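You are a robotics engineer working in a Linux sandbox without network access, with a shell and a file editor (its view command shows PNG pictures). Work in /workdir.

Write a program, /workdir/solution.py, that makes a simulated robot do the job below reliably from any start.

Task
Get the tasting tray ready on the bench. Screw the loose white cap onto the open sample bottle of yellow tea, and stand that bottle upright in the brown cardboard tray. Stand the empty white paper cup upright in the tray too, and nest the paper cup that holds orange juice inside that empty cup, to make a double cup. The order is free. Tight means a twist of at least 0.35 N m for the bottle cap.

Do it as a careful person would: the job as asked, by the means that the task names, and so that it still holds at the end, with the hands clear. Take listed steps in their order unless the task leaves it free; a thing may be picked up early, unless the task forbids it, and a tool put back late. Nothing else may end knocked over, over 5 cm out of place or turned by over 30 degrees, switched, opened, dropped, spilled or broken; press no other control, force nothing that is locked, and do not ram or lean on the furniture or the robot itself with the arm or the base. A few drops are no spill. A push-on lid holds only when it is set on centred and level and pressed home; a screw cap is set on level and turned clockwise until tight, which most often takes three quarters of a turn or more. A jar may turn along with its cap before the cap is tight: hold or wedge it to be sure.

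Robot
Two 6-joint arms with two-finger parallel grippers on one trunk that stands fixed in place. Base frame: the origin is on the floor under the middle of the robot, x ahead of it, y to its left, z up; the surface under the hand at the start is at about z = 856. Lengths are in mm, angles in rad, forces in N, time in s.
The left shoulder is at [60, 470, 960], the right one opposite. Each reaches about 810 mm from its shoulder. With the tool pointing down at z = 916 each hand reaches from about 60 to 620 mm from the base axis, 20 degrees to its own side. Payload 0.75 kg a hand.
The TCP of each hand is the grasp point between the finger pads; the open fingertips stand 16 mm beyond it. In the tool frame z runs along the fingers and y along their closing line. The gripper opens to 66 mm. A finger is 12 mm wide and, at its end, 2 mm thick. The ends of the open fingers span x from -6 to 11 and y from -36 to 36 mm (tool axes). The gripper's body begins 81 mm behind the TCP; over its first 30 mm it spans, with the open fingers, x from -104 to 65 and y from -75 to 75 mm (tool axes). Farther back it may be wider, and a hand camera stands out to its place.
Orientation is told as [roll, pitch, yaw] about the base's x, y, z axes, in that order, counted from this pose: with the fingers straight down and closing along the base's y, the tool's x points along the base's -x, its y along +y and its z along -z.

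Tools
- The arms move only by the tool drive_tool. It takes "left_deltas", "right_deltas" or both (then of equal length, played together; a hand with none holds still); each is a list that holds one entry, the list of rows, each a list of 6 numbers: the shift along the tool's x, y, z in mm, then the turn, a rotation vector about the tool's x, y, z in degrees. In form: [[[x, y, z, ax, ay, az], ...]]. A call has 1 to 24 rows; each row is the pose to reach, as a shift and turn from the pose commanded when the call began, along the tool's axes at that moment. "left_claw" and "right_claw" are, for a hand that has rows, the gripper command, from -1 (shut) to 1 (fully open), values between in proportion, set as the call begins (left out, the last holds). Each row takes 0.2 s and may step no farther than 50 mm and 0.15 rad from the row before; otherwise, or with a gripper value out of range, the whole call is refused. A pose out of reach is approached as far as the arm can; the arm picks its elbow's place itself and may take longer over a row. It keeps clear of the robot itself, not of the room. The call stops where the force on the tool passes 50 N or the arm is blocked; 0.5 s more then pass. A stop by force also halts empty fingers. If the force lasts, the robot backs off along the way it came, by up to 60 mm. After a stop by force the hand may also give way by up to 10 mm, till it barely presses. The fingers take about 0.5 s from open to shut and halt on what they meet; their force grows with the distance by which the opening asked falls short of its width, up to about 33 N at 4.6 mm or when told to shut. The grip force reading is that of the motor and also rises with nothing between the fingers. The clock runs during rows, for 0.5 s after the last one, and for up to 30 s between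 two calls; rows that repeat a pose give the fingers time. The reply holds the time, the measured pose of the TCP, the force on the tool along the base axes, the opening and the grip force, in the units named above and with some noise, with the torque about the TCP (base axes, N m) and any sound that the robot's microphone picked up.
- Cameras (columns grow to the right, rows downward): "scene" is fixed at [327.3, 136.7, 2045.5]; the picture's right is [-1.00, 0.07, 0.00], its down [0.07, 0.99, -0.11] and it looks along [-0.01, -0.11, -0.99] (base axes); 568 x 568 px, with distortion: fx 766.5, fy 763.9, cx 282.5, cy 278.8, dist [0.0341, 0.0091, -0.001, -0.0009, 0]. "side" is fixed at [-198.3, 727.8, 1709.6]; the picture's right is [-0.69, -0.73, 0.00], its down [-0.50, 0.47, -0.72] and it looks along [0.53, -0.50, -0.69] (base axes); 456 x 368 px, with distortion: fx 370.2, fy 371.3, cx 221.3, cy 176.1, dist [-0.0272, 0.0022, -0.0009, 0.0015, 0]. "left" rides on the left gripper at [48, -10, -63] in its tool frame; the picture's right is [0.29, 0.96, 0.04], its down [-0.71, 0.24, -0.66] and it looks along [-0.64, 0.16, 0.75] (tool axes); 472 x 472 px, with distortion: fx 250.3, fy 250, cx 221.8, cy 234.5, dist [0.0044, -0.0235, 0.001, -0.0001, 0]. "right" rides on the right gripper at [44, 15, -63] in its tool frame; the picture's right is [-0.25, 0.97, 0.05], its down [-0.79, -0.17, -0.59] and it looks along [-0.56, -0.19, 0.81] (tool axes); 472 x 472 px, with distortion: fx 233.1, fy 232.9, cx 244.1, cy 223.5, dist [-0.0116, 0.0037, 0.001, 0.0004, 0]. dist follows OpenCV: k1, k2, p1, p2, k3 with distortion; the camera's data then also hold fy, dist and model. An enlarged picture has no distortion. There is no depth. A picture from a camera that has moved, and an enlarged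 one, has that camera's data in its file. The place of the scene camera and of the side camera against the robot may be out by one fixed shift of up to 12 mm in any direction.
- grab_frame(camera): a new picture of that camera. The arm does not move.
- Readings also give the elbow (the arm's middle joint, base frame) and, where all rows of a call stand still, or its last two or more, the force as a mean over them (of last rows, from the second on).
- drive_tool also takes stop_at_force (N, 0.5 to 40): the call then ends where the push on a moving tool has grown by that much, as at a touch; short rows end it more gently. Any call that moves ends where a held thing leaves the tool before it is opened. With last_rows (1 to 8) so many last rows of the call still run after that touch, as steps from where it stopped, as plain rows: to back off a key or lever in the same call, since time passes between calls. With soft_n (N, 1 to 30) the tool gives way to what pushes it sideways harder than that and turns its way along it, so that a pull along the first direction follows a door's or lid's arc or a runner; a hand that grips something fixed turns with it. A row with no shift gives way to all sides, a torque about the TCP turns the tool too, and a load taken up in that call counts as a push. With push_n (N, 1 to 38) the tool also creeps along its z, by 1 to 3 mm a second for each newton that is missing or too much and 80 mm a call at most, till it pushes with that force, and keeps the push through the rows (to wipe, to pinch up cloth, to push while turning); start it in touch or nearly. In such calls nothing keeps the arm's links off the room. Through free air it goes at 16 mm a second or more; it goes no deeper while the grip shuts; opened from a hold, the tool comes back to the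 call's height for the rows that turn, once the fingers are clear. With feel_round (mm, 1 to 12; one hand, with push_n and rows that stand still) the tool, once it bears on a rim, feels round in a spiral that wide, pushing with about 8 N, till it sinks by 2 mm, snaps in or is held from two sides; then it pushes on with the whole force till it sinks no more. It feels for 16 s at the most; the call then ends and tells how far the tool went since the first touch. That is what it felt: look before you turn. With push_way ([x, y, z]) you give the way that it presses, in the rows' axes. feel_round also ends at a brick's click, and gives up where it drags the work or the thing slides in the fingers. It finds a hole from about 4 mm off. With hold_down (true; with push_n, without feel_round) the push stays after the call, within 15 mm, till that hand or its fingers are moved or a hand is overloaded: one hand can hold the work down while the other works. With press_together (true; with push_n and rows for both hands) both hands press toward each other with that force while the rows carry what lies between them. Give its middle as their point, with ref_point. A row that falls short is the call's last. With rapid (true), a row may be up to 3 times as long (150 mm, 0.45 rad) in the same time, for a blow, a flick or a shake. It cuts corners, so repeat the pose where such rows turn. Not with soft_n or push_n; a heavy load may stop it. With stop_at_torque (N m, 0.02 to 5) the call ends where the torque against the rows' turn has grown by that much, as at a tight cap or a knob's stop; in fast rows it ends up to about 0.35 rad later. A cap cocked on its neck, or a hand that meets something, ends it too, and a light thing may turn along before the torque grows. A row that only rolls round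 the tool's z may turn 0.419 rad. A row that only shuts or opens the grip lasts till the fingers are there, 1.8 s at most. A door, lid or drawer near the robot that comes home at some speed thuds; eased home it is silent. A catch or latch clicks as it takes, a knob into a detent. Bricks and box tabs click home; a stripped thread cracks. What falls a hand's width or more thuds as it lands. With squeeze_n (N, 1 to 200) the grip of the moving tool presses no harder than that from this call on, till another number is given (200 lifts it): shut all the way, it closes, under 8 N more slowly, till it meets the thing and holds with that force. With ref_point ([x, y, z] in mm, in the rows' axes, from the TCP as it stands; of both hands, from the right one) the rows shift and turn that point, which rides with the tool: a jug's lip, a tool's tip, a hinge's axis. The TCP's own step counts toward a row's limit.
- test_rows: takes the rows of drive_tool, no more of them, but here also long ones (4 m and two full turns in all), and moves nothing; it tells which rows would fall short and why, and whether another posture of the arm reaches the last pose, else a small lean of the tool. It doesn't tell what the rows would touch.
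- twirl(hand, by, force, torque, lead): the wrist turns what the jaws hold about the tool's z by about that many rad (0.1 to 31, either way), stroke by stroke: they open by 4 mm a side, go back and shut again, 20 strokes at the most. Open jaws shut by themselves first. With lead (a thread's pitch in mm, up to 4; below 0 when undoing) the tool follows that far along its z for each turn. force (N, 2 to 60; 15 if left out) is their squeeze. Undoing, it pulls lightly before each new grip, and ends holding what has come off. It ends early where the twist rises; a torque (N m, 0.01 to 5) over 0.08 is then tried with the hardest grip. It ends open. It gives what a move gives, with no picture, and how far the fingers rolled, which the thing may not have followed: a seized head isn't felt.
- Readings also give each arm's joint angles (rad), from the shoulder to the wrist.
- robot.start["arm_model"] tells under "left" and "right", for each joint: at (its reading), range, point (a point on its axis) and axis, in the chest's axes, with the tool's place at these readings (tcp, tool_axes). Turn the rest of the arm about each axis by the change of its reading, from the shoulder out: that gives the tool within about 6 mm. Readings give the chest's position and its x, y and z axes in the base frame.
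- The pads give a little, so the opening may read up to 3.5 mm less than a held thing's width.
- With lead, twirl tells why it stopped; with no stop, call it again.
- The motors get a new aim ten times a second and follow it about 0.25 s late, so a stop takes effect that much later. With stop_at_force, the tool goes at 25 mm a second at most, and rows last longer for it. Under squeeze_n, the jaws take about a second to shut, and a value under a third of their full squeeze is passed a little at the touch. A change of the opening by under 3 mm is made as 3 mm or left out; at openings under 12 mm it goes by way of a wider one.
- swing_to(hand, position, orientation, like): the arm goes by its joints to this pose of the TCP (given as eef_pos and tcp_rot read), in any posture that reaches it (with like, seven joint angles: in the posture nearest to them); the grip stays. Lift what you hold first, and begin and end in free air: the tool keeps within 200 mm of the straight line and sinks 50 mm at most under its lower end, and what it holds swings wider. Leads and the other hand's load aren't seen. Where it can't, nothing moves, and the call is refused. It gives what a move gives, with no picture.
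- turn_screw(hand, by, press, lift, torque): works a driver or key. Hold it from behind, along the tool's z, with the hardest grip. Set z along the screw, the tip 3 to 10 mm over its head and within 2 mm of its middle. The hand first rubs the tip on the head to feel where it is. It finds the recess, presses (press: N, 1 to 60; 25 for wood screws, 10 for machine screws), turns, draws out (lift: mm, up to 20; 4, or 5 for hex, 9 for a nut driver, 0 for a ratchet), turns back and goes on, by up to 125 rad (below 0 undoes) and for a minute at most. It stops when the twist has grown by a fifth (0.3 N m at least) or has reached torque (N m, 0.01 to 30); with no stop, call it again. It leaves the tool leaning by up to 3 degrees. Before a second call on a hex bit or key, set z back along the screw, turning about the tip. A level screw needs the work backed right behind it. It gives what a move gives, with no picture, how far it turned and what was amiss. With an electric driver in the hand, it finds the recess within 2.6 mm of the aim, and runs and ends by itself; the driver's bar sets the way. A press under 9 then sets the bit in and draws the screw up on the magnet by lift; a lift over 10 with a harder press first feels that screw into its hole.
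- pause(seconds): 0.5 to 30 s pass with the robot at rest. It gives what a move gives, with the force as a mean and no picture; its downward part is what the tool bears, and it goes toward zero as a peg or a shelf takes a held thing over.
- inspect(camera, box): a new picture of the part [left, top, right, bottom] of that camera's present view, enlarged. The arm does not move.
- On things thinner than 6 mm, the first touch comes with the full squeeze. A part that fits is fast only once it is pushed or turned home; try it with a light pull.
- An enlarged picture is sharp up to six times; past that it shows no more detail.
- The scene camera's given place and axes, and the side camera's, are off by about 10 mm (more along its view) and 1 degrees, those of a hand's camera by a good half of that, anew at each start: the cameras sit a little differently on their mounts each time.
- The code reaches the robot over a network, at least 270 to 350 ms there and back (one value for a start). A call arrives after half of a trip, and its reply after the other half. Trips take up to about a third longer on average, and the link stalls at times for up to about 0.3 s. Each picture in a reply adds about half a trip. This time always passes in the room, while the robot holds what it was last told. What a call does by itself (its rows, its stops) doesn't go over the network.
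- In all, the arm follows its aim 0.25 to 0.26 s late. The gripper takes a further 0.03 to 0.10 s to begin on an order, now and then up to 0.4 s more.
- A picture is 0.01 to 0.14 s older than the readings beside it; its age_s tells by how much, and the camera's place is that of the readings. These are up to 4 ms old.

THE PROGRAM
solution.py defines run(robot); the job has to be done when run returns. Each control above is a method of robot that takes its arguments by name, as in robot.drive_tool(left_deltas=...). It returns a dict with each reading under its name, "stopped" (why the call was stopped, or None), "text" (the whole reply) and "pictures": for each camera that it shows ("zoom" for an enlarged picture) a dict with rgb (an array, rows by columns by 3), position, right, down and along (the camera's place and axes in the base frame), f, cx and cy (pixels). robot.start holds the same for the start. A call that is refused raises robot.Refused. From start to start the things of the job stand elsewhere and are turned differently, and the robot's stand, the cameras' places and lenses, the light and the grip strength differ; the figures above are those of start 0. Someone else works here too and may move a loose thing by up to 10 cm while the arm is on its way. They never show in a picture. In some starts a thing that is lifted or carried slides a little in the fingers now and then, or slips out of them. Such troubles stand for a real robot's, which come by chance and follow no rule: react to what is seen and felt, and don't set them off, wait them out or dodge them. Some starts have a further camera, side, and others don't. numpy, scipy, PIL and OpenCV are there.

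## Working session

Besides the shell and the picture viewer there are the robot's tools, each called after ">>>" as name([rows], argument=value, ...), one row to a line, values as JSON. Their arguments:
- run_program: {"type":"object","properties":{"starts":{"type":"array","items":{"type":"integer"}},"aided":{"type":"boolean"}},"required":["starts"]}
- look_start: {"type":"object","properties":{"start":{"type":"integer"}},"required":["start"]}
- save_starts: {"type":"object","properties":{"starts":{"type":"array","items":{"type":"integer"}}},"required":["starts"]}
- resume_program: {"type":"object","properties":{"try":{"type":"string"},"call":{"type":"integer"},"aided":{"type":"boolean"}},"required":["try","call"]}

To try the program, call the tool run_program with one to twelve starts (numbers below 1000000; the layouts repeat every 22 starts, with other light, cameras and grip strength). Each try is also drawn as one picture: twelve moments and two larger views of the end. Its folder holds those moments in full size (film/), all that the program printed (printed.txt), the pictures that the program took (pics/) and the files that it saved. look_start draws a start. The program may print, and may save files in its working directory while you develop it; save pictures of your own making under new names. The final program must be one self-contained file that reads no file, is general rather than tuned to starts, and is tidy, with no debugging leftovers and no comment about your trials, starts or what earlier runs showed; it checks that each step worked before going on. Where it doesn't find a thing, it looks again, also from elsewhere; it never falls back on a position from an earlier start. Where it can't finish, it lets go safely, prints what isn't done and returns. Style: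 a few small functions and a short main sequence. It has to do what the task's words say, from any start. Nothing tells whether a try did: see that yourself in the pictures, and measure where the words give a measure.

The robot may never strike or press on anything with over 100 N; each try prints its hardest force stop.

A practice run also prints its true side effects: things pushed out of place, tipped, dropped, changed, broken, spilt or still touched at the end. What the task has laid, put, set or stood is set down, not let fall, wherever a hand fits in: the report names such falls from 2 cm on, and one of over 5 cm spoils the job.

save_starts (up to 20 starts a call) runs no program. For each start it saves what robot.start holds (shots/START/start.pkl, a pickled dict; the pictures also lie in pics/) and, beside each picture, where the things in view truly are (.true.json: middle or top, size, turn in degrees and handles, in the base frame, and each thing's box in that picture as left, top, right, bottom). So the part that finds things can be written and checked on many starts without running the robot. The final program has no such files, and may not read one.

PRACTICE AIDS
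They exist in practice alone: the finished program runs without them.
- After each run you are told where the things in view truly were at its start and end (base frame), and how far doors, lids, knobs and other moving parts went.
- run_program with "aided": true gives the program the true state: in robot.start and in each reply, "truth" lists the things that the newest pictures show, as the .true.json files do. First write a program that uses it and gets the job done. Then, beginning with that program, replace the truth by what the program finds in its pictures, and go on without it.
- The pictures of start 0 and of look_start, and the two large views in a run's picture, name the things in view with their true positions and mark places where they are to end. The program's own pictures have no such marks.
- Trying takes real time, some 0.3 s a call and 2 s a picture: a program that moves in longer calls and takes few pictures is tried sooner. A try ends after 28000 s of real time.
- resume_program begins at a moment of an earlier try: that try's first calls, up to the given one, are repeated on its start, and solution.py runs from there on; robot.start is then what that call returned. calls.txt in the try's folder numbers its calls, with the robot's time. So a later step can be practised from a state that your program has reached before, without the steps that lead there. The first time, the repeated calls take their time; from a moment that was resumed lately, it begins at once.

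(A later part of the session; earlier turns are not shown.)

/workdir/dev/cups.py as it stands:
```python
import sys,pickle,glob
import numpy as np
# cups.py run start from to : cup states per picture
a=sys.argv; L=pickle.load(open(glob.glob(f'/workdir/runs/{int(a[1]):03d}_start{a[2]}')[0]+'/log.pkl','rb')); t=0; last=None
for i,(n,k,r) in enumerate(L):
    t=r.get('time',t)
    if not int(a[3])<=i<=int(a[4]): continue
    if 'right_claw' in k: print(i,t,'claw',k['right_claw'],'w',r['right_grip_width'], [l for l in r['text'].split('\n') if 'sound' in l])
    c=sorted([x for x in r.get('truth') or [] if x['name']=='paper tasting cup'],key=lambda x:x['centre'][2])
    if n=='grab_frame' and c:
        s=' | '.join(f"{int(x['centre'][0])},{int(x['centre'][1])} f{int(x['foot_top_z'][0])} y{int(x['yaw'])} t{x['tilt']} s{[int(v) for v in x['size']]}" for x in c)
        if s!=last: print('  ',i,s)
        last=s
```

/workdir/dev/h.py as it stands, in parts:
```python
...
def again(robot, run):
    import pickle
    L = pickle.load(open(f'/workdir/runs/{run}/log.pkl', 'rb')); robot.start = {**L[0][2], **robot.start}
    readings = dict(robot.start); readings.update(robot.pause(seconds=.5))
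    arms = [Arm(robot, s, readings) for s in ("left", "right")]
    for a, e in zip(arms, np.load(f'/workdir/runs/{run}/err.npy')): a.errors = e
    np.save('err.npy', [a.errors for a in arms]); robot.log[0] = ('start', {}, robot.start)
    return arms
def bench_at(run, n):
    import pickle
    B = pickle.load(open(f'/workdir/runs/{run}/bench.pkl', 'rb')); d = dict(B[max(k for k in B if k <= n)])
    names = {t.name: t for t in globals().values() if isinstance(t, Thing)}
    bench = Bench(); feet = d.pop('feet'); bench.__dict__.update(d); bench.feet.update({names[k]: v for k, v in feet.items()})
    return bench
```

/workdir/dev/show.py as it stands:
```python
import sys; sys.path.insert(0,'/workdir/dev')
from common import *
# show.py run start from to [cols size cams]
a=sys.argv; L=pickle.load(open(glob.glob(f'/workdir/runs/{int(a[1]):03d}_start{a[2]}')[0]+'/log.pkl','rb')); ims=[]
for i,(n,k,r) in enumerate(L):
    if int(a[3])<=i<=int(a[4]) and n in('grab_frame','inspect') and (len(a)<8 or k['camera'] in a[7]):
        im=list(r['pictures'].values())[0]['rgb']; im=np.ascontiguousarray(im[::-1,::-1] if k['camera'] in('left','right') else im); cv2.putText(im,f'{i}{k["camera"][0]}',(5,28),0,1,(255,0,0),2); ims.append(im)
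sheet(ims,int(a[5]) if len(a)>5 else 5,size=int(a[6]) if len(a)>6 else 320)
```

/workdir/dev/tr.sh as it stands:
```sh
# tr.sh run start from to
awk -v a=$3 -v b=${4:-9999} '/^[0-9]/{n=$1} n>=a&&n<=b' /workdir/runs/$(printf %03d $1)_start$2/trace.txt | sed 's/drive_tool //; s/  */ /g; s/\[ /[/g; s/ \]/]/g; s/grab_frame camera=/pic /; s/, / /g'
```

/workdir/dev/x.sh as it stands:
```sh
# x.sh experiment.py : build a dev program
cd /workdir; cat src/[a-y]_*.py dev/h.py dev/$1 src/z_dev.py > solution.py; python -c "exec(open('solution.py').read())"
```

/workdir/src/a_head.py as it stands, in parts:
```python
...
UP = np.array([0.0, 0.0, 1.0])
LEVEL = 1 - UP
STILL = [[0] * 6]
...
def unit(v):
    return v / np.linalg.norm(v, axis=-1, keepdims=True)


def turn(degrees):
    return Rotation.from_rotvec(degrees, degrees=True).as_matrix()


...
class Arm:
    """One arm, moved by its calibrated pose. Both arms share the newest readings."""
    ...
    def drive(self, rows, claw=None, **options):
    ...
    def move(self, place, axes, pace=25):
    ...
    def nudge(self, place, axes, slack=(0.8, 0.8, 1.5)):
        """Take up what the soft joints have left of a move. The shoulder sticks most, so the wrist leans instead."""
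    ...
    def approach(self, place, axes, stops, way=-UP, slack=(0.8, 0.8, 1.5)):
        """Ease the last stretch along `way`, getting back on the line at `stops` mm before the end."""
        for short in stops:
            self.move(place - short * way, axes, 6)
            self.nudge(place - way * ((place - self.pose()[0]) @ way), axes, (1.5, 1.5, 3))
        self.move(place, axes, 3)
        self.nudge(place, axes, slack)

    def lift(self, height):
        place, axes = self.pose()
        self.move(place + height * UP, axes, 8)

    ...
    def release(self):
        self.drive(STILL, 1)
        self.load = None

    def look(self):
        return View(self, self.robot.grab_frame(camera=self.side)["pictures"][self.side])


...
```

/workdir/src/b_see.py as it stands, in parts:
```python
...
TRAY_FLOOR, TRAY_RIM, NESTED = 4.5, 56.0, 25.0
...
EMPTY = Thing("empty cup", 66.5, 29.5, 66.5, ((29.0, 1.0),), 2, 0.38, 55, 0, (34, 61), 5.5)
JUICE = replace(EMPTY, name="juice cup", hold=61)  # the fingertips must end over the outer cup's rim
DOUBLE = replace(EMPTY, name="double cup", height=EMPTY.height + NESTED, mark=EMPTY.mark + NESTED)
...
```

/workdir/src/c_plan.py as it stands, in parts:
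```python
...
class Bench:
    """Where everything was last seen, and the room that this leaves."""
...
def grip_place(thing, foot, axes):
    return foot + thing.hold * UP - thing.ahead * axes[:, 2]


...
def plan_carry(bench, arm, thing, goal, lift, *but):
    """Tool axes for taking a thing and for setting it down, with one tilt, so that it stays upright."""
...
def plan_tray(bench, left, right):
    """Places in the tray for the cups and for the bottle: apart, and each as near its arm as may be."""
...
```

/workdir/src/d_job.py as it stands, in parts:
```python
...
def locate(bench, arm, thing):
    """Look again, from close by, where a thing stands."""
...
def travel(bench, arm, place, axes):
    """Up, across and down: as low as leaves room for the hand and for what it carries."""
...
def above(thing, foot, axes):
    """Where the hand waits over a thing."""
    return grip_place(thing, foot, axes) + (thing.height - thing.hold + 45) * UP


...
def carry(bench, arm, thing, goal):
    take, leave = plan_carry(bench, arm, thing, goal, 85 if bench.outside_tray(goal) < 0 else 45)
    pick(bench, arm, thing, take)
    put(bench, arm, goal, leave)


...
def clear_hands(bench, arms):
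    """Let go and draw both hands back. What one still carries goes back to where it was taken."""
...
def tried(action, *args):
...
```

```bash
cd /workdir && cat > dev/e14.py <<'E'
def cups(robot):
    T=robot.log[-1][2]['truth']; return sorted([x for x in T if x['name']=='paper tasting cup'],key=lambda x:x['centre'][2])
def run(robot):
    readings, bench = dict(robot.start), Bench()
    left,right=arms=[Arm(robot, side, readings) for side in ("left", "right")]
    for _ in range(3):
        if tried(look_around,bench,arms,0) and tried(lambda: carry(bench,right,EMPTY,plan_tray(bench,left,right)[0])): break
        clear_hands(bench,arms)
    c=min(cups(robot),key=lambda x:np.linalg.norm(x['centre'][:2]-bench.feet[EMPTY][:2])); off=bench.feet[EMPTY]-np.r_[c['centre'][:2],0]
    take, leave = plan_carry(bench, right, JUICE, bench.feet[EMPTY] + NESTED * UP, 75, EMPTY)
    def pose(kind,foot,R):
        if kind!='w': return grip_place(JUICE,foot,R),R
        R2=turn(-9*np.cross(UP,R[:,1])*-1)@R
        return foot+61*UP+28.3*R[:,1]-9*R2[:,2],R2
    out=[]; first=True
    try:
      for kind,dz in PLAN:
        wide=-0.35 if kind=='w' else 1
        if first:
            travel(bench,right,above(JUICE,bench.feet[JUICE],take),take); src=locate(bench,right,JUICE); R=take
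        else:
            bench.feet[DOUBLE]=off+np.r_[b[0]['centre'][:2],0]; foot=locate(bench,right,DOUBLE); src=foot+NESTED*UP; R=leave
        right.drive(STILL,wide)
        right.approach(*pose(kind,src,R),(38,22,8))
        right.drive(STILL*6,-1,squeeze_n={'w':6,'b':5.5,'l':1.5}[kind]); w=right['grip_width']; right.look()
        right.lift(30)
        if first:
            right.load=JUICE; p,R=pose(kind,bench.feet[EMPTY],leave)
            travel(bench,right,p+95*UP+40*unit(leave[:,0]*LEVEL)-65*leave[:,1],R); foot=locate(bench,right,EMPTY); right.move(p+95*UP,R,10)
        right.approach(*pose(kind,foot+(NESTED+dz)*UP,leave),(62,48,20,6) if first else (14,6),slack=(1.5,1.5,1)); first=False
        right.look(); a=cups(robot)
        right.drive(STILL,wide); robot.pause(seconds=2)
        p,R=pose(kind,foot+(NESTED+55)*UP,leave); right.move(p,R,8); right.look(); b=cups(robot)
        d=np.linalg.norm(np.subtract(b[0]['centre'],a[0]['centre'])[:2]); y=abs((b[0]['yaw']-a[0]['yaw']+180)%360-180)
        print(f"{kind}{a[-1]['centre'][2]-b[-1]['centre'][2]:+.0f}w{w:.0f}t{a[-1]['tilt']}"+('' if d<3 and y<6 else f"[{d:.0f},{y:.0f}]"),end=' ')
        if b[-1]['tilt']>10: print('TIP',a[-1]['centre'][2]-a[0]['centre'][2]); break
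    except Unfinished as e: print(e)
PLAN=[('w',0),('l',-1),('w',0),('l',-1),('w',4),('l',-1),('w',4),('l',-1),('w',4),('l',4),('w',4),('l',4),('w',4),('l',4)]
E
sh dev/x.sh e14.py
```

```text
(no output)
```

>>> run_program(starts=[44,48,49,63], aided=true)

```text
start 44: the program ran to its end; ended at 699 s after 453 calls; force stops 0; side effects: none; picture: runs/033_start44/film.png
truly, at the start (base frame, mm): tea sample bottle middle [491.0, 264.0, 929.0], turned -98.0 degrees; delivery tray top [467.0, 33.0, 861.0], turned -15.0 degrees; paper tasting cup middle [326.0, -186.0, 889.0], turned 69.0 degrees; paper tasting cup middle [495.0, -265.0, 889.0], turned 23.0 degrees; bottle cap middle [382.0, 214.0, 864.0], turned -98.0 degrees; cardboard delivery tray middle [467.0, 33.0, 886.0], turned -15.0 degrees; stationery drawer middle [385.0, 147.0, 730.0], slid to 0.0 (shut 0.0, open 330.0); delivery card middle [580.0, -132.0, 856.0], turned -71.0 degrees; spares drawer middle [376.0, -246.0, 730.0], slid to 0.0 (shut 0.0, open 330.0)
truly, at the end (base frame, mm): tea sample bottle middle [491.0, 264.0, 929.0], turned -98.0 degrees; delivery tray top [469.0, 33.0, 861.0], turned -15.0 degrees; paper tasting cup middle [439.0, 38.0, 894.0], turned -152.0 degrees; paper tasting cup middle [439.0, 38.0, 916.0], turned 101.0 degrees; cardboard delivery tray middle [469.0, 33.0, 886.0], turned -15.0 degrees; bottle cap middle [382.0, 214.0, 864.0], turned -98.0 degrees; delivery card middle [584.0, -131.0, 856.0], turned -70.0 degrees; stationery drawer middle [385.0, 147.0, 730.0], slid to 0.0 (shut 0.0, open 330.0); kitchen scale middle [730.0, -66.0, 865.0], turned -32.0 degrees; kitchen scale tare button middle [731.0, -168.0, 875.0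], slid to -0.0 (shut 0.0, open 2.0); spares drawer middle [376.0, -246.0, 730.0], slid to 0.0 (shut 0.0, open 330.0); bottle cap middle [859.0, 101.0, 998.0], turned -95.0 degrees; empty tea bottle middle [859.0, 101.0, 929.0], turned -95.0 degrees; bottle cap middle [662.0, 551.0, 1054.0], turned -91.0 degrees; tag drawer middle [394.0, 540.0, 730.0], slid to 0.0 (shut 0.0, open 330.0)
truly, parts that move: stationery drawer slides from 0 (shut) to 330 (open) mm: 0 at the start, 0 to 0 on the way, 0 at the end; spares drawer slides from 0 (shut) to 330 (open) mm: 0 at the start, 0 to 0 on the way, 0 at the end; tag drawer slides from 0 (shut) to 330 (open) mm: 0 at the start, 0 to 0 on the way, 0 at the end; print button slides from 0 (shut) to 3 (open) mm: -0 at the start, -0 to -0 on the way, -0 at the end; kitchen scale tare button slides from 0 (shut) to 2 (open) mm: -0 at the start, -0 to -0 on the way, -0 at the end; power button slides from 0 (shut) to 3 (open) mm: -0 at the start, -0 to -0 on the way, -0 at the end; sticker roll lid turns from 0 (shut) to 105 (open) degrees: -0 at the start, -0 to -0 on the way, -0 at the end
w+5w4t5[4,1] l-5w51t0 w+1w4t2[7,3] l-2w52t0 w+9w5t3[14,6] l-3w52t0 w+4w4t2[10,1] l-3w47t0 w+0w4t2 l+0w47t1 w+9w4t8[12,42] l-1w49t1 w+3w4t2 l-1w51t2

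start 48: the program ran to its end; ended at 606 s after 391 calls; force stops 0; side effects: none; picture: runs/033_start48/film.png
truly, at the start (base frame, mm): tea sample bottle middle [461.0, 280.0, 932.0], turned -177.0 degrees; delivery tray top [435.0, 64.0, 863.0], turned 2.0 degrees; paper tasting cup middle [284.0, -220.0, 892.0], turned 67.0 degrees; paper tasting cup middle [502.0, -224.0, 892.0], turned -111.0 degrees; bottle cap middle [317.0, 207.0, 867.0], turned -54.0 degrees; cardboard delivery tray middle [435.0, 64.0, 888.0], turned 2.0 degrees; stationery drawer middle [353.0, 164.0, 733.0], slid to 0.0 (shut 0.0, open 330.0); delivery card middle [567.0, -93.0, 859.0], turned -76.0 degrees; spares drawer middle [340.0, -229.0, 733.0], slid to 0.0 (shut 0.0, open 330.0)
truly, at the end (base frame, mm): tea sample bottle middle [461.0, 280.0, 932.0], turned -177.0 degrees; delivery tray top [435.0, 66.0, 863.0], turned 2.0 degrees; paper tasting cup middle [369.0, 48.0, 896.0], turned 90.0 degrees; paper tasting cup middle [369.0, 48.0, 921.0], turned -141.0 degrees; cardboard delivery tray middle [435.0, 66.0, 888.0], turned 2.0 degrees; bottle cap middle [317.0, 207.0, 867.0], turned -54.0 degrees; delivery card middle [567.0, -93.0, 859.0], turned -76.0 degrees; stationery drawer middle [353.0, 164.0, 733.0], slid to 0.0 (shut 0.0, open 330.0); spares drawer middle [340.0, -229.0, 733.0], slid to 0.0 (shut 0.0, open 330.0); kitchen scale tare button middle [707.0, -103.0, 878.0], slid to -0.0 (shut 0.0, open 2.0); bottle cap middle [635.0, 565.0, 1057.0], turned -92.0 degrees
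truly, parts that move: stationery drawer slides from 0 (shut) to 330 (open) mm: 0 at the start, 0 to 0 on the way, 0 at the end; spares drawer slides from 0 (shut) to 330 (open) mm: 0 at the start, 0 to 0 on the way, 0 at the end; print button slides from 0 (shut) to 3 (open) mm: -0 at the start, -0 to -0 on the way, -0 at the end; sticker roll lid turns from 0 (shut) to 105 (open) degrees: -0 at the start, -0 to -0 on the way, -0 at the end; kitchen scale tare button slides from 0 (shut) to 2 (open) mm: -0 at the start, -0 to -0 on the way, -0 at the end; power button slides from 0 (shut) to 3 (open) mm: -0 at the start, -0 to -0 on the way, -0 at the end
w+4w5t4[7,4] l-3w53t0 w+1w4t4[6,1] l-1w54t1 w+4w4t3 l+0w53t2 w+4w4t3[7,2] l-2w55t1 w+4w4t4 l+1w52t1 w+2w4t1 l+2w54t3 w+5w4t3 l+3w56t2[3,16]

start 49: the program ran to its end; ended at 135 s after 72 calls; force stops 0; side effects: something was spilt; picture: runs/033_start49/film.png
truly, at the start (base frame, mm): tea sample bottle middle [398.0, 219.0, 930.0], turned 141.0 degrees; delivery tray top [422.0, 30.0, 860.0], turned -3.0 degrees; paper tasting cup middle [373.0, -183.0, 890.0], turned 33.0 degrees; paper tasting cup middle [391.0, -295.0, 890.0], turned 76.0 degrees; bottle cap middle [327.0, 185.0, 865.0], turned -147.0 degrees; cardboard delivery tray middle [422.0, 30.0, 882.0], turned -3.0 degrees; delivery card middle [524.0, -167.0, 857.0], turned -25.0 degrees; kitchen scale tare button middle [592.0, -41.0, 875.0], slid to -0.0 (shut 0.0, open 2.0); spares drawer middle [342.0, -257.0, 730.0], slid to 0.0 (shut 0.0, open 330.0); stationery drawer middle [340.0, 137.0, 730.0], slid to 0.0 (shut 0.0, open 330.0); sponge middle [522.0, -397.0, 873.0]
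truly, at the end (base frame, mm): tea sample bottle middle [398.0, 219.0, 930.0], turned 141.0 degrees; delivery tray top [422.0, 34.0, 860.0], turned -4.0 degrees; paper tasting cup middle [369.0, 15.0, 893.0], turned 33.0 degrees; paper tasting cup middle [381.0, -70.0, 890.0], turned 92.0 degrees; cardboard delivery tray middle [422.0, 34.0, 882.0], turned -4.0 degrees; delivery card middle [524.0, -167.0, 857.0], turned -25.0 degrees; kitchen scale tare button middle [592.0, -41.0, 875.0], slid to -0.0 (shut 0.0, open 2.0); bottle cap middle [327.0, 185.0, 865.0], turned -147.0 degrees; stationery drawer middle [340.0, 137.0, 730.0], slid to 0.0 (shut 0.0, open 330.0); kitchen scale middle [694.0, -34.0, 865.0], turned -119.0 degrees; spares drawer middle [342.0, -257.0, 730.0], slid to 0.0 (shut 0.0, open 330.0); sponge middle [522.0, -397.0, 873.0]; bottle cap middle [565.0, 648.0, 1049.0], turned -100.0 degrees; oolong tea bottle middle [606.0, 548.0, 958.0], turned -90.0 degrees; tag drawer middle [338.0, 530.0, 730.0], slid to 0.0 (shut 0.0, open 330.0)
truly, parts that move: kitchen scale tare button slides from 0 (shut) to 2 (open) mm: -0 at the start, -0 to -0 on the way, -0 at the end; spares drawer slides from 0 (shut) to 330 (open) mm: 0 at the start, 0 to 0 on the way, 0 at the end; stationery drawer slides from 0 (shut) to 330 (open) mm: 0 at the start, 0 to 0 on the way, 0 at the end; print button slides from 0 (shut) to 3 (open) mm: -0 at the start, -0 to -0 on the way, -0 at the end; sticker roll lid turns from 0 (shut) to 105 (open) degrees: -0 at the start, -0 to -0 on the way, -0 at the end; power button slides from 0 (shut) to 3 (open) mm: -0 at the start, -0 to -0 on the way, -0 at the end; tag drawer slides from 0 (shut) to 330 (open) mm: 0 at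 the start, 0 to 0 on the way, 0 at the end
the right hand was held up (stopped in row 16 (right hand): the held thing left the tool; the commanded pose is now the measured one)

start 63: the program ran to its end; ended at 286 s after 165 calls; force stops 0; side effects: cup is still touched; cup is still touched; picture: runs/033_start63/film.png
truly, at the start (base frame, mm): tea sample bottle middle [498.0, 171.0, 942.0], turned -78.0 degrees; delivery tray top [448.0, -122.0, 873.0], turned -13.0 degrees; paper tasting cup middle [416.0, -241.0, 902.0], turned -99.0 degrees; paper tasting cup middle [327.0, -366.0, 902.0], turned 50.0 degrees; cardboard delivery tray middle [448.0, -122.0, 898.0], turned -13.0 degrees; bottle cap middle [720.0, 589.0, 1066.0], turned -81.0 degrees; bottle cap middle [690.0, 492.0, 1061.0], turned -106.0 degrees; delivery card middle [605.0, -301.0, 869.0], turned -77.0 degrees; peach tea bottle middle [720.0, 589.0, 970.0], turned -81.0 degrees; orange juice bottle middle [690.0, 492.0, 967.0], turned -106.0 degrees; bottle cap middle [414.0, 34.0, 877.0], turned -82.0 degrees; spares drawer middle [371.0, -383.0, 742.0], slid to 0.0 (shut 0.0, open 330.0); sponge middle [564.0, -518.0, 885.0]; bottle cap middle [719.0, 388.0, 1066.0], turned -96.0 degrees
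truly, at the end (base frame, mm): tea sample bottle middle [498.0, 171.0, 942.0], turned -78.0 degrees; delivery tray top [447.0, -123.0, 873.0], turned -13.0 degrees; paper tasting cup middle [442.0, -150.0, 966.0], turned -113.0 degrees; paper tasting cup middle [442.0, -150.0, 985.0], turned 64.0 degrees; cardboard delivery tray middle [447.0, -123.0, 898.0], turned -13.0 degrees; bottle cap middle [414.0, 34.0, 877.0], turned -82.0 degrees; delivery card middle [605.0, -301.0, 869.0], turned -77.0 degrees; stationery drawer middle [411.0, 8.0, 742.0], slid to 0.0 (shut 0.0, open 330.0); spares drawer middle [371.0, -383.0, 742.0], slid to 0.0 (shut 0.0, open 330.0); sponge middle [564.0, -518.0, 885.0]; kitchen scale middle [835.0, -228.0, 877.0], turned -125.0 degrees; tag drawer middle [451.0, 399.0, 742.0], slid to 0.0 (shut 0.0, open 330.0)
truly, parts that move: spares drawer slides from 0 (shut) to 330 (open) mm: 0 at the start, 0 to 0 on the way, 0 at the end; tag drawer slides from 0 (shut) to 330 (open) mm: 0 at the start, 0 to 0 on the way, 0 at the end; kitchen scale tare button slides from 0 (shut) to 2 (open) mm: -0 at the start, -0 to -0 on the way, -0 at the end; power button slides from 0 (shut) to 3 (open) mm: -0 at the start, -0 to -0 on the way, -0 at the end; stationery drawer slides from 0 (shut) to 330 (open) mm: 0 at the start, 0 to 0 on the way, 0 at the end
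w+2w3t1 l-4w53t0[13,3] w+0w3t1 l-58w50t1[5,0] the double cup is not where it was expected
```

```bash
cd /workdir && cat > dev/e15.py <<'E'
def cups(robot):
    T=robot.log[-1][2]['truth']; return sorted([x for x in T if x['name']=='paper tasting cup'],key=lambda x:x['centre'][2])
def run(robot):
    arms=again(robot,'021_start41'); left,right=arms; bench=bench_at('021_start41',100)
    p0,R=right.pose(); del bench.feet[JUICE]; bench.feet[DOUBLE]=bench.feet.pop(EMPTY)
    right.lift(55); foot=locate(bench,right,DOUBLE); b=cups(robot); off=foot-np.r_[b[0]['centre'][:2],0]
    try:
      for sq,then,dz in PLAN:
        bench.feet[DOUBLE]=off+np.r_[b[0]['centre'][:2],0]; foot=locate(bench,right,DOUBLE)
        right.approach(grip_place(JUICE,foot+NESTED*UP,R),R,(22,8))
        right.drive(STILL*6,-1,squeeze_n=sq); w=right['grip_width']
        right.lift(28)
        if then: right.drive(STILL*6,-1,squeeze_n=then)
        right.approach(grip_place(JUICE,foot+(NESTED+dz)*UP,R),R,(6,),slack=(1.5,1.5,1))
        right.look(); a=cups(robot); w2=right['grip_width']
        right.release(); robot.pause(seconds=2)
        right.move(grip_place(JUICE,foot+(NESTED+55)*UP,R),R,8); right.look(); b=cups(robot)
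        d=np.linalg.norm(np.subtract(b[0]['centre'],a[0]['centre'])[:2]); y=abs((b[0]['yaw']-a[0]['yaw']+180)%360-180)
        print(f"{a[-1]['centre'][2]-b[-1]['centre'][2]:+.0f}w{w:.0f}/{w2:.0f}t{a[-1]['tilt']}"+('' if d<3 and y<6 else f"[{d:.0f},{y:.0f}]")+('S' if a[0]['centre'][2]>b[0]['centre'][2]+1.5 else ''),end=' ')
        if b[-1]['tilt']>10: print('TIP',a[-1]['centre'][2]-a[0]['centre'][2]); break
    except Unfinished as e: print(e)
PLAN=[(1.5,0,3)]*6+[(1.5,0,6)]*6+[(5.5,1.5,4)]*8+[(5.5,0,4)]*6
E
sh dev/x.sh e15.py; sh dev/tr.sh 33 49 64 73 | cut -c1-220 | grep -v '# move\|# nudge'
```

```text
64 119.4 right 2x[1.2 3.9 -1.2 -1.2 0.8 0.1] -> [370.7 -265.9 970.0] F[1.4 0.2 -5.6] Tz0.15 w20.7 g0.0
65 121.0 right 4x[11.3 3.2 21.1 0.4 0.7 0.1] -> [371.0 -265.2 955.4] F[1.6 0.7 8.7] Tz-0.18 w20.7 g0.1
66 122.7 right 4x[8.2 1.2 18.3 0.1 0.8 -0.1] -> [373.2 -264.5 935.6] F[0.2 3.2 8.0] Tz-0.17 w20.7 g0.1
67 124.2 right 3x[4.7 3. 6.5 -0. -0.1 -0.3] -> [372.4 -265.5 926.6] F[2.0 1.6 8.0] Tz-0.18 w20.7 g0.0
68 125.4 right 2x[0.1 1.2 -0.1 -0.2 -0. 0.1] -> [372.2 -264.4 926.1] F[1.1 -0.2 7.6] Tz-0.16 w20.7 g0.1
69 128.2 squeeze_n=6 right 6x[0. 0. 0. 0. 0. 0.] right_claw=-1.0 -> [371.5 -263.7 925.5] F[-3.1 -5.2 1.3] Tz0.16 w4.2 g7.5
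70 pic right
 T cup [389 -293 890] yaw 74.0 tilt 2 foot 856.0
71 130.4 right 4x[-21.5 -5.7 -37.1 -0.2 -1.9 0.3] -> [370.0 -265.3 952.4] F[1.3 0.1 -11.6] Tz0.15 w4.2 g7.1
 # == travel
72 134.8 right 16x[-141.1 185.7 -30.4 -12.7 -2.8 -26.6] -> [375.5 -40.3 1031.7] F[5.4 9.2 6.3] Tz-0.03 w0.0 g20.5 !! stopped in row 16 (right hand): the held thing left the tool; the commanded pose is now the measured on
```

>>> resume_program(try="027_start41", call=132, aided=true)

```text
start 41: the program ran to its end; ended at 279 s after 37 calls; force stops 0; side effects: cup tipped; cup tipped; spilled 5 ml or g; something was spilt; picture: runs/034_start41/film.png
truly, at the start (base frame, mm): tea sample bottle middle [498.0, 171.0, 942.0], turned -78.0 degrees; delivery tray top [448.0, -122.0, 873.0], turned -13.0 degrees; paper tasting cup middle [416.0, -241.0, 902.0], turned -99.0 degrees; paper tasting cup middle [327.0, -366.0, 902.0], turned 50.0 degrees; cardboard delivery tray middle [448.0, -122.0, 898.0], turned -13.0 degrees; bottle cap middle [414.0, 34.0, 877.0], turned -82.0 degrees; bottle cap middle [720.0, 589.0, 1066.0], turned -81.0 degrees; bottle cap middle [690.0, 492.0, 1061.0], turned -106.0 degrees; peach tea bottle middle [720.0, 589.0, 970.0], turned -81.0 degrees; orange juice bottle middle [690.0, 492.0, 967.0], turned -106.0 degrees; delivery card middle [605.0, -301.0, 869.0], turned -77.0 degrees; stationery drawer middle [411.0, 8.0, 742.0], slid to 0.0 (shut 0.0, open 330.0); spares drawer middle [371.0, -383.0, 742.0], slid to 0.0 (shut 0.0, open 330.0); bottle cap middle [719.0, 388.0, 1066.0], turned -96.0 degrees
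truly, at the end (base frame, mm): tea sample bottle middle [498.0, 171.0, 942.0], turned -78.0 degrees; delivery tray top [449.0, -120.0, 873.0], turned -13.0 degrees; paper tasting cup middle [444.0, -141.0, 897.0], turned 75.0 degrees; paper tasting cup middle [445.0, -115.0, 900.0], turned -166.0 degrees; cardboard delivery tray middle [449.0, -120.0, 898.0], turned -13.0 degrees; bottle cap middle [414.0, 34.0, 877.0], turned -82.0 degrees; delivery card middle [605.0, -301.0, 869.0], turned -77.0 degrees; stationery drawer middle [411.0, 8.0, 742.0], slid to 0.0 (shut 0.0, open 330.0); spares drawer middle [371.0, -383.0, 742.0], slid to 0.0 (shut 0.0, open 330.0); kitchen scale middle [835.0, -228.0, 877.0], turned -125.0 degrees; sponge middle [564.0, -518.0, 885.0]; tag drawer middle [451.0, 399.0, 742.0], slid to 0.0 (shut 0.0, open 330.0)
truly, parts that move: stationery drawer slides from 0 (shut) to 330 (open) mm: 0 at the start, 0 to 0 on the way, 0 at the end; spares drawer slides from 0 (shut) to 330 (open) mm: 0 at the start, 0 to 0 on the way, 0 at the end; kitchen scale tare button slides from 0 (shut) to 2 (open) mm: -0 at the start, -0 to -0 on the way, -0 at the end; tag drawer slides from 0 (shut) to 330 (open) mm: 0 at the start, 0 to 0 on the way, 0 at the end
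-1w58/49t1 +2w58/58t3[19,71] TIP 25.0
```

```bash
cd /workdir && sh dev/tr.sh 34 41 6 37 | cut -c1-150 | grep -v '# move\|# nudge\|# find\|# moved'; python dev/show.py 34 41 0 40 3 420
```

```text
6 230.3 right 3x[10. -2.7 37.5 -0. 2.7 0.4] -> [469.5 -153.9 963.2] F[3.6 2.8 7.6] Tz-0.03 w66.0 g0.1
7 231.6 right 2x[-2.5 3.1 -17. 0.4 -2.6 0.1] -> [469.4 -155.6 961.1] F[19.3 11.8 2.2] Tz0.04 w66.0 g0.1
8 232.9 right 2x[1.2 1.3 3.4 0. -0.1 0.] -> [467.5 -153.5 958.0] F[17.9 11.9 3.2] Tz0.03 w66.0 g0.0
9 234.1 right 2x[0.1 -3.5 -0.3 0.1 0. -0.] -> [467.8 -154.6 956.8] F[14.8 11.2 1.5] Tz-0.01 w66.0 g0.0
10 236.8 squeeze_n=1.5 right 6x[0. 0. 0. 0. 0. 0.] right_claw=-1.0 -> [467.2 -155.2 956.9] F[12.8 10.2 0.4] Tz0.02 w57.5 g0.9
11 239.2 right 4x[-6.1 1.6 -27.2 0. 0.2 0.2] -> [465.0 -157.3 979.4] F[-1.1 0.0 -8.5] Tz-0.07 w49.3 g8.0
12 240.7 right 3x[5.4 0.8 38.7 -0.4 2.5 -0.6] -> [469.7 -153.0 964.6] F[-0.3 -0.6 4.8] Tz-0.03 w49.4 g2.7
13 242.0 right 2x[-0.3 0.1 -3.8 -0. 0.4 -0.] -> [467.6 -153.2 963.8] F[-11.5 -8.1 -3.5] Tz0.01 w49.4 g2.8
14 243.2 right 2x[-1.4 -1.9 -16.2 0.1 -3.2 0.3] -> [468.6 -153.7 964.8] F[18.2 13.4 1.9] Tz0.02 w49.4 g2.4
15 244.6 right 2x[1.5 -0.9 3.8 0. -0.1 0.] -> [469.1 -153.7 961.9] F[17.4 13.5 2.0] Tz-0.03 w49.4 g2.6
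16 245.8 right 2x[2.9 -0.1 0.9 -0. 0.7 -0.] -> [467.9 -155.9 960.2] F[13.9 11.8 -0.1] Tz-0.04 w49.4 g2.8
17 pic right
 T cup [468 -149 906] yaw -84.0 tilt 0 foot 872.0
 T cup [468 -150 929] yaw 67.0 tilt 1 foot 895.0
18 247.5 right 1x[0. 0. 0. 0. 0. 0.] right_claw=1.0 -> [467.8 -156.6 960.0] F[10.0 8.8 -1.3] Tz0.0 w66.0 g0.2
19 250.4 pause seconds=2
20 252.6 right 7x[-17.1 6.4 -53.9 0.2 -0.5 0.1] -> [467.8 -155.5 1011.1] F[-0.3 -1.0 -9.4] Tz0.05 w66.0 g0.1
21 pic right
 T cup [468 -149 906] yaw -84.0 tilt 0 foot 873.0
 T cup [468 -149 930] yaw 68.0 tilt 0 foot 897.0
22 pic right
23 255.9 right 6x[6.4 0.2 34.9 -0.4 0.3 -0.5] -> [469.6 -151.5 994.8] F[8.9 5.4 6.1] Tz0.02 w66.0 g0.0
24 257.7 right 5x[8.4 -4.6 27.9 0.1 1.5 0.1] -> [469.3 -151.9 971.2] F[1.1 2.2 5.8] Tz-0.01 w66.0 g0.0
25 259.6 right 5x[3.7 -2.3 13. 0.3 0.8 0.7] -> [469.5 -152.6 958.0] F[3.3 3.1 6.8] Tz0.03 w66.0 g0.1
26 262.3 squeeze_n=1.5 right 6x[0. 0. 0. 0. 0. 0.] right_claw=-1.0 -> [469.5 -153.2 955.7] F[1.3 2.0 3.0] Tz-0.03 w57.5 g1.4
27 263.9 right 4x[-12.2 2.4 -41.5 0.1 -1.7 -0.1] -> [470.5 -153.3 975.1] F[-1.2 -0.9 -10.4] Tz0.03 w57.5 g0.5
28 265.2 right 2x[4.4 3.2 11.7 -0.4 -0.7 -0.6] -> [470.8 -151.2 968.2] F[20.6 13.7 2.7] Tz-0.01 w57.5 g1.3
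29 266.6 right 2x[-0.6 -2.3 -3.9 0. 0.3 0.2] -> [469.5 -152.3 969.2] F[8.4 6.5 -4.5] Tz-0.02 w57.5 g1.1
30 268.1 right 3x[9.4 -1.3 33.8 0.4 2.7 0.2] -> [470.3 -153.0 957.1] F[3.6 2.4 6.2] Tz0.02 w57.5 g1.0
31 269.4 right 2x[-3.3 0.4 -6.8 -0. -0.1 -0.] -> [469.7 -153.4 958.3] F[-16.9 -12.9 -5.9] Tz-0.03 w57.5 g1.1
32 270.8 right 2x[-0.5 0.2 -2.4 -0. 0.1 -0.] -> [469.4 -153.6 959.8] F[-15.6 -10.9 -5.6] Tz-0.01 w57.5 g1.2
33 pic right
 T cup [470 -148 911] yaw -91.0 tilt 2 foot 877.0
 T cup [471 -148 936] yaw 60.0 tilt 3 foot 901.0
34 272.7 right 1x[0. 0. 0. 0. 0. 0.] right_claw=1.0 -> [469.7 -153.3 962.0] F[-9.2 -7.8 -1.7] Tz0.0 w66.0 g0.0
35 275.5 pause seconds=2
36 277.8 right 7x[-17.1 5.4 -73.4 0. -3.9 -0.2] -> [471.7 -151.1 1019.0] F[-2.1 -2.9 -9.3] Tz0.0 w66.0 g0.0
37 pic right
 T cup [464 -130 911] yaw -162.0 tilt 25 foot 867.0
 T cup [462 -120 934] yaw -8.0 tilt 25 foot 888.0
```

View /workdir/dev/v.png

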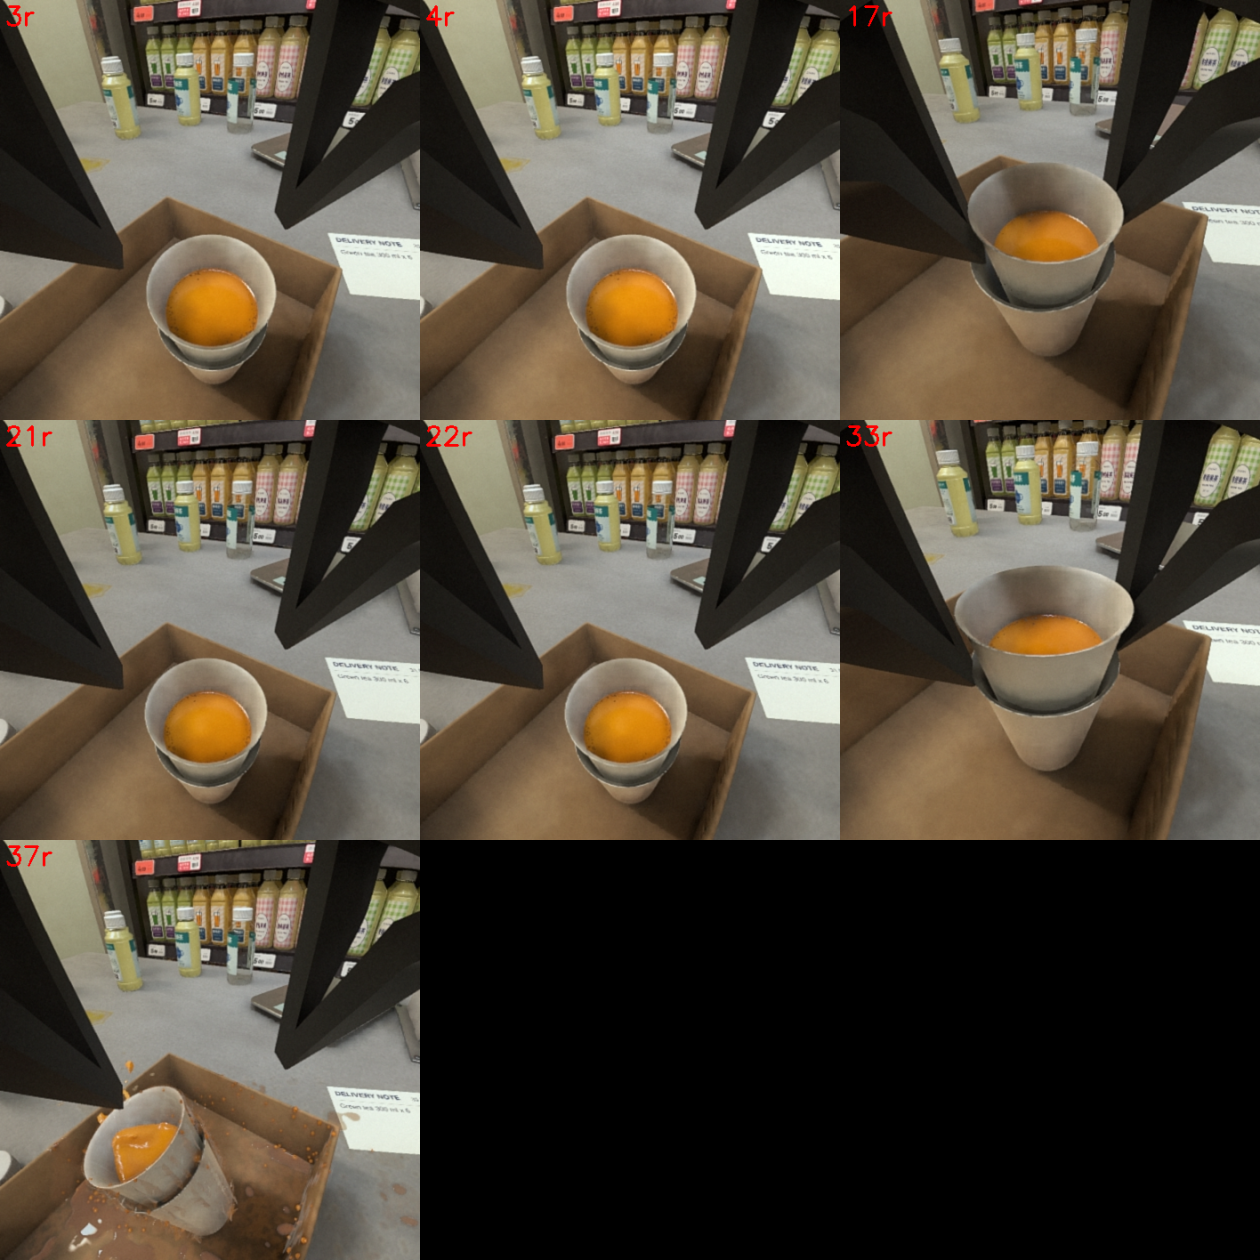

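```bash
cd /workdir && cat > dev/e16.py <<'E'
def cups(robot):
    T=robot.log[-1][2]['truth']; return sorted([x for x in T if x['name']=='paper tasting cup'],key=lambda x:x['centre'][2])
def run(robot):
    arms=again(robot,'021_start41'); left,right=arms; bench=bench_at('021_start41',100)
    p0,R=right.pose(); p0=p0+3*UP
    for k in range(8):
        right.nudge(p0,R,(1,1,1))
        right.drive(STILL*4,-1,squeeze_n=5.5); right.nudge(p0+4*UP,R,(1,1,1)); robot.pause(seconds=5)
        right.look(); a=cups(robot)
        right.release()
        for i in range(11):
            right.look(); b=cups(robot); y=(b[0]['yaw']-a[0]['yaw']+180)%360-180
            print(f"{b[0]['centre'][0]-a[0]['centre'][0]:.0f},{b[0]['centre'][1]-a[0]['centre'][1]:.0f} z{b[0]['centre'][2]-906:.0f},{b[1]['centre'][2]-906:.0f} t{b[0]['tilt']},{b[1]['tilt']} y{y:.0f} |",end=' ')
            if i==2 and abs(y)<3 and b[1]['tilt']==0: break
        else: break
        print()
E
sh dev/x.sh e16.py
```

```text
(no output)
```

>>> resume_program(try="027_start41", call=132, aided=true)

```text
start 41: the program ran to its end; ended at 383 s after 102 calls; force stops 0; side effects: none; picture: runs/035_start41/film.png
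truly, at the start (base frame, mm): tea sample bottle middle [498.0, 171.0, 942.0], turned -78.0 degrees; delivery tray top [448.0, -122.0, 873.0], turned -13.0 degrees; paper tasting cup middle [416.0, -241.0, 902.0], turned -99.0 degrees; paper tasting cup middle [327.0, -366.0, 902.0], turned 50.0 degrees; cardboard delivery tray middle [448.0, -122.0, 898.0], turned -13.0 degrees; bottle cap middle [414.0, 34.0, 877.0], turned -82.0 degrees; bottle cap middle [720.0, 589.0, 1066.0], turned -81.0 degrees; bottle cap middle [690.0, 492.0, 1061.0], turned -106.0 degrees; peach tea bottle middle [720.0, 589.0, 970.0], turned -81.0 degrees; orange juice bottle middle [690.0, 492.0, 967.0], turned -106.0 degrees; delivery card middle [605.0, -301.0, 869.0], turned -77.0 degrees; stationery drawer middle [411.0, 8.0, 742.0], slid to 0.0 (shut 0.0, open 330.0); spares drawer middle [371.0, -383.0, 742.0], slid to 0.0 (shut 0.0, open 330.0); bottle cap middle [719.0, 388.0, 1066.0], turned -96.0 degrees
truly, at the end (base frame, mm): tea sample bottle middle [498.0, 171.0, 942.0], turned -78.0 degrees; delivery tray top [448.0, -123.0, 873.0], turned -13.0 degrees; paper tasting cup middle [465.0, -151.0, 906.0], turned -86.0 degrees; paper tasting cup middle [465.0, -151.0, 930.0], turned 66.0 degrees; cardboard delivery tray middle [448.0, -123.0, 898.0], turned -13.0 degrees; bottle cap middle [414.0, 34.0, 877.0], turned -82.0 degrees; delivery card middle [605.0, -301.0, 869.0], turned -77.0 degrees; stationery drawer middle [411.0, 8.0, 742.0], slid to 0.0 (shut 0.0, open 330.0); spares drawer middle [371.0, -383.0, 742.0], slid to 0.0 (shut 0.0, open 330.0); kitchen scale middle [835.0, -228.0, 877.0], turned -125.0 degrees; sponge middle [564.0, -518.0, 885.0];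 tag drawer middle [451.0, 399.0, 742.0], slid to 0.0 (shut 0.0, open 330.0)
truly, parts that move: stationery drawer slides from 0 (shut) to 330 (open) mm: 0 at the start, 0 to 0 on the way, 0 at the end; spares drawer slides from 0 (shut) to 330 (open) mm: 0 at the start, 0 to 0 on the way, 0 at the end; kitchen scale tare button slides from 0 (shut) to 2 (open) mm: -0 at the start, -0 to -0 on the way, -0 at the end; tag drawer slides from 0 (shut) to 330 (open) mm: 0 at the start, 0 to 0 on the way, 0 at the end
-1,0 z0,23 t0,0 y-2 | -1,0 z0,24 t0,0 y-2 | -1,0 z0,24 t0,0 y-2 | 
1,1 z0,24 t0,0 y-1 | 1,1 z0,24 t0,0 y-1 | 1,1 z0,24 t0,0 y-1 | 
0,0 z0,23 t0,0 y-1 | 0,0 z0,24 t0,0 y-1 | 0,0 z0,24 t0,0 y-1 | 
0,-1 z0,23 t0,0 y-1 | 0,-1 z0,24 t0,0 y-1 | 0,-1 z0,24 t0,0 y-1 | 
1,1 z0,23 t0,0 y0 | 1,1 z0,24 t0,0 y0 | 1,1 z0,24 t0,0 y0 | 
0,1 z0,23 t0,0 y-2 | 0,1 z0,24 t0,0 y-2 | 0,1 z0,24 t0,0 y-2 | 
0,0 z0,24 t0,0 y0 | 0,0 z0,24 t0,0 y0 | 0,0 z0,24 t0,0 y0 | 
0,1 z0,23 t0,0 y-1 | 0,1 z0,24 t0,0 y-1 | 0,1 z0,24 t0,0 y-1 |
```

```bash
cd /workdir && python dev/cups.py 35 41 0 200 | grep -B1 'claw 1.0' | grep '|' | cut -c1-100; cat > dev/e16.py <<'E'
def cups(robot):
    T=robot.log[-1][2]['truth']; return sorted([x for x in T if x['name']=='paper tasting cup'],key=lambda x:x['centre'][2])
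def run(robot):
    arms=again(robot,'021_start41'); left,right=arms; bench=bench_at('021_start41',100)
    p0,R=right.pose(); p0=p0+3*UP; right.look(); b=b0=cups(robot)
    for up,wait in [(9,6)]*8+[(9,0)]*8:
        p=p0+np.subtract(b[0]['centre'],b0[0]['centre'])*LEVEL
        right.move(p,R,4); right.nudge(p,R,(1,1,1))
        right.drive(STILL*4,-1,squeeze_n=5.5); right.move(p+up*UP,R,4); right.nudge(p+up*UP,R,(1,1,1))
        if wait: robot.pause(seconds=wait)
        right.look(); a=cups(robot); print(wait,a[1]['centre'][2]-930,end=': ')
        right.release()
        for i in range(11):
            right.look(); b=cups(robot); y=(b[0]['yaw']-a[0]['yaw']+180)%360-180
            print(f"{b[0]['centre'][0]-a[0]['centre'][0]:.0f},{b[0]['centre'][1]-a[0]['centre'][1]:.0f} z{b[0]['centre'][2]-906:.0f},{b[1]['centre'][2]-906:.0f} t{b[0]['tilt']},{b[1]['tilt']} y{y:.0f} |",end=' ')
            if i>=1 and abs(y-yl)<2 and b[1]['tilt']==0: break
            yl=y
        else: break
        print()
E
sh dev/x.sh e16.py
```

```text
   11 467,-150 f873 y-82 t0 s[59, 58, 66] | 466,-150 f899 y67 t1 s[59, 58, 66]
   22 465,-149 f873 y-83 t0 s[59, 58, 66] | 466,-149 f901 y68 t2 s[59, 58, 66]
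   38 464,-151 f872 y-84 t0 s[59, 58, 66] | 465,-151 f899 y67 t0 s[59, 58, 66]
   49 465,-150 f873 y-84 t0 s[59, 58, 66] | 465,-150 f901 y67 t0 s[59, 58, 66]
   60 464,-153 f872 y-86 t0 s[59, 58, 66] | 465,-152 f900 y66 t1 s[59, 58, 66]
   74 466,-152 f873 y-84 t0 s[59, 58, 66] | 466,-150 f899 y66 t2 s[59, 58, 66]
   83 464,-153 f873 y-86 t0 s[59, 58, 66] | 464,-153 f898 y66 t2 s[59, 58, 66]
   98 465,-152 f873 y-85 t0 s[59, 58, 66] | 465,-150 f901 y67 t1 s[59, 58, 66]
```

>>> resume_program(try="027_start41", call=132, aided=true)

```text
start 41: the program ran to its end; ended at 345 s after 80 calls; force stops 0; side effects: cup is still touched; picture: runs/036_start41/film.png
truly, at the start (base frame, mm): tea sample bottle middle [498.0, 171.0, 942.0], turned -78.0 degrees; delivery tray top [448.0, -122.0, 873.0], turned -13.0 degrees; paper tasting cup middle [416.0, -241.0, 902.0], turned -99.0 degrees; paper tasting cup middle [327.0, -366.0, 902.0], turned 50.0 degrees; cardboard delivery tray middle [448.0, -122.0, 898.0], turned -13.0 degrees; bottle cap middle [414.0, 34.0, 877.0], turned -82.0 degrees; bottle cap middle [720.0, 589.0, 1066.0], turned -81.0 degrees; bottle cap middle [690.0, 492.0, 1061.0], turned -106.0 degrees; peach tea bottle middle [720.0, 589.0, 970.0], turned -81.0 degrees; orange juice bottle middle [690.0, 492.0, 967.0], turned -106.0 degrees; delivery card middle [605.0, -301.0, 869.0], turned -77.0 degrees; stationery drawer middle [411.0, 8.0, 742.0], slid to 0.0 (shut 0.0, open 330.0); spares drawer middle [371.0, -383.0, 742.0], slid to 0.0 (shut 0.0, open 330.0); bottle cap middle [719.0, 388.0, 1066.0], turned -96.0 degrees
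truly, at the end (base frame, mm): tea sample bottle middle [498.0, 171.0, 942.0], turned -78.0 degrees; delivery tray top [447.0, -123.0, 873.0], turned -13.0 degrees; paper tasting cup middle [466.0, -140.0, 906.0], turned -120.0 degrees; paper tasting cup middle [466.0, -141.0, 930.0], turned 33.0 degrees; cardboard delivery tray middle [447.0, -123.0, 898.0], turned -13.0 degrees; bottle cap middle [414.0, 34.0, 877.0], turned -82.0 degrees; delivery card middle [605.0, -301.0, 869.0], turned -77.0 degrees; stationery drawer middle [411.0, 8.0, 742.0], slid to 0.0 (shut 0.0, open 330.0); spares drawer middle [371.0, -383.0, 742.0], slid to 0.0 (shut 0.0, open 330.0); kitchen scale middle [835.0, -228.0, 877.0], turned -125.0 degrees; sponge middle [564.0, -518.0, 885.0]; tag drawer middle [451.0, 399.0, 742.0], slid to 0.0 (shut 0.0, open 330.0)
truly, parts that move: stationery drawer slides from 0 (shut) to 330 (open) mm: 0 at the start, 0 to 0 on the way, 0 at the end; spares drawer slides from 0 (shut) to 330 (open) mm: 0 at the start, 0 to 0 on the way, 0 at the end; kitchen scale tare button slides from 0 (shut) to 2 (open) mm: -0 at the start, -0 to -0 on the way, -0 at the end; tag drawer slides from 0 (shut) to 330 (open) mm: 0 at the start, 0 to 0 on the way, 0 at the end
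6 8.0: -1,0 z0,23 t0,0 y0 | -1,0 z0,24 t0,0 y0 | 
6 6.0: 0,0 z0,23 t0,0 y-1 | 0,0 z0,24 t0,0 y-1 | 
6 9.0: 0,0 z0,23 t0,0 y-1 | 0,0 z0,24 t0,0 y-1 | 
6 8.0: 0,1 z0,23 t0,0 y0 | 0,1 z0,24 t0,0 y0 | 
6 9.0: 1,8 z0,25 t0,1 y-31 | 1,8 z0,25 t0,1 y-31 | 1,8 z0,25 t0,1 y-31 | 1,8 z0,24 t0,1 y-31 | 1,8 z0,24 t0,1 y-31 | 1,8 z0,24 t0,1 y-31 | 1,8 z0,24 t0,1 y-31 | 1,8 z0,24 t0,1 y-31 | 1,8 z0,24 t0,1 y-31 | 1,8 z0,24 t0,1 y-31 | 1,8 z0,24 t0,1 y-31 |
```

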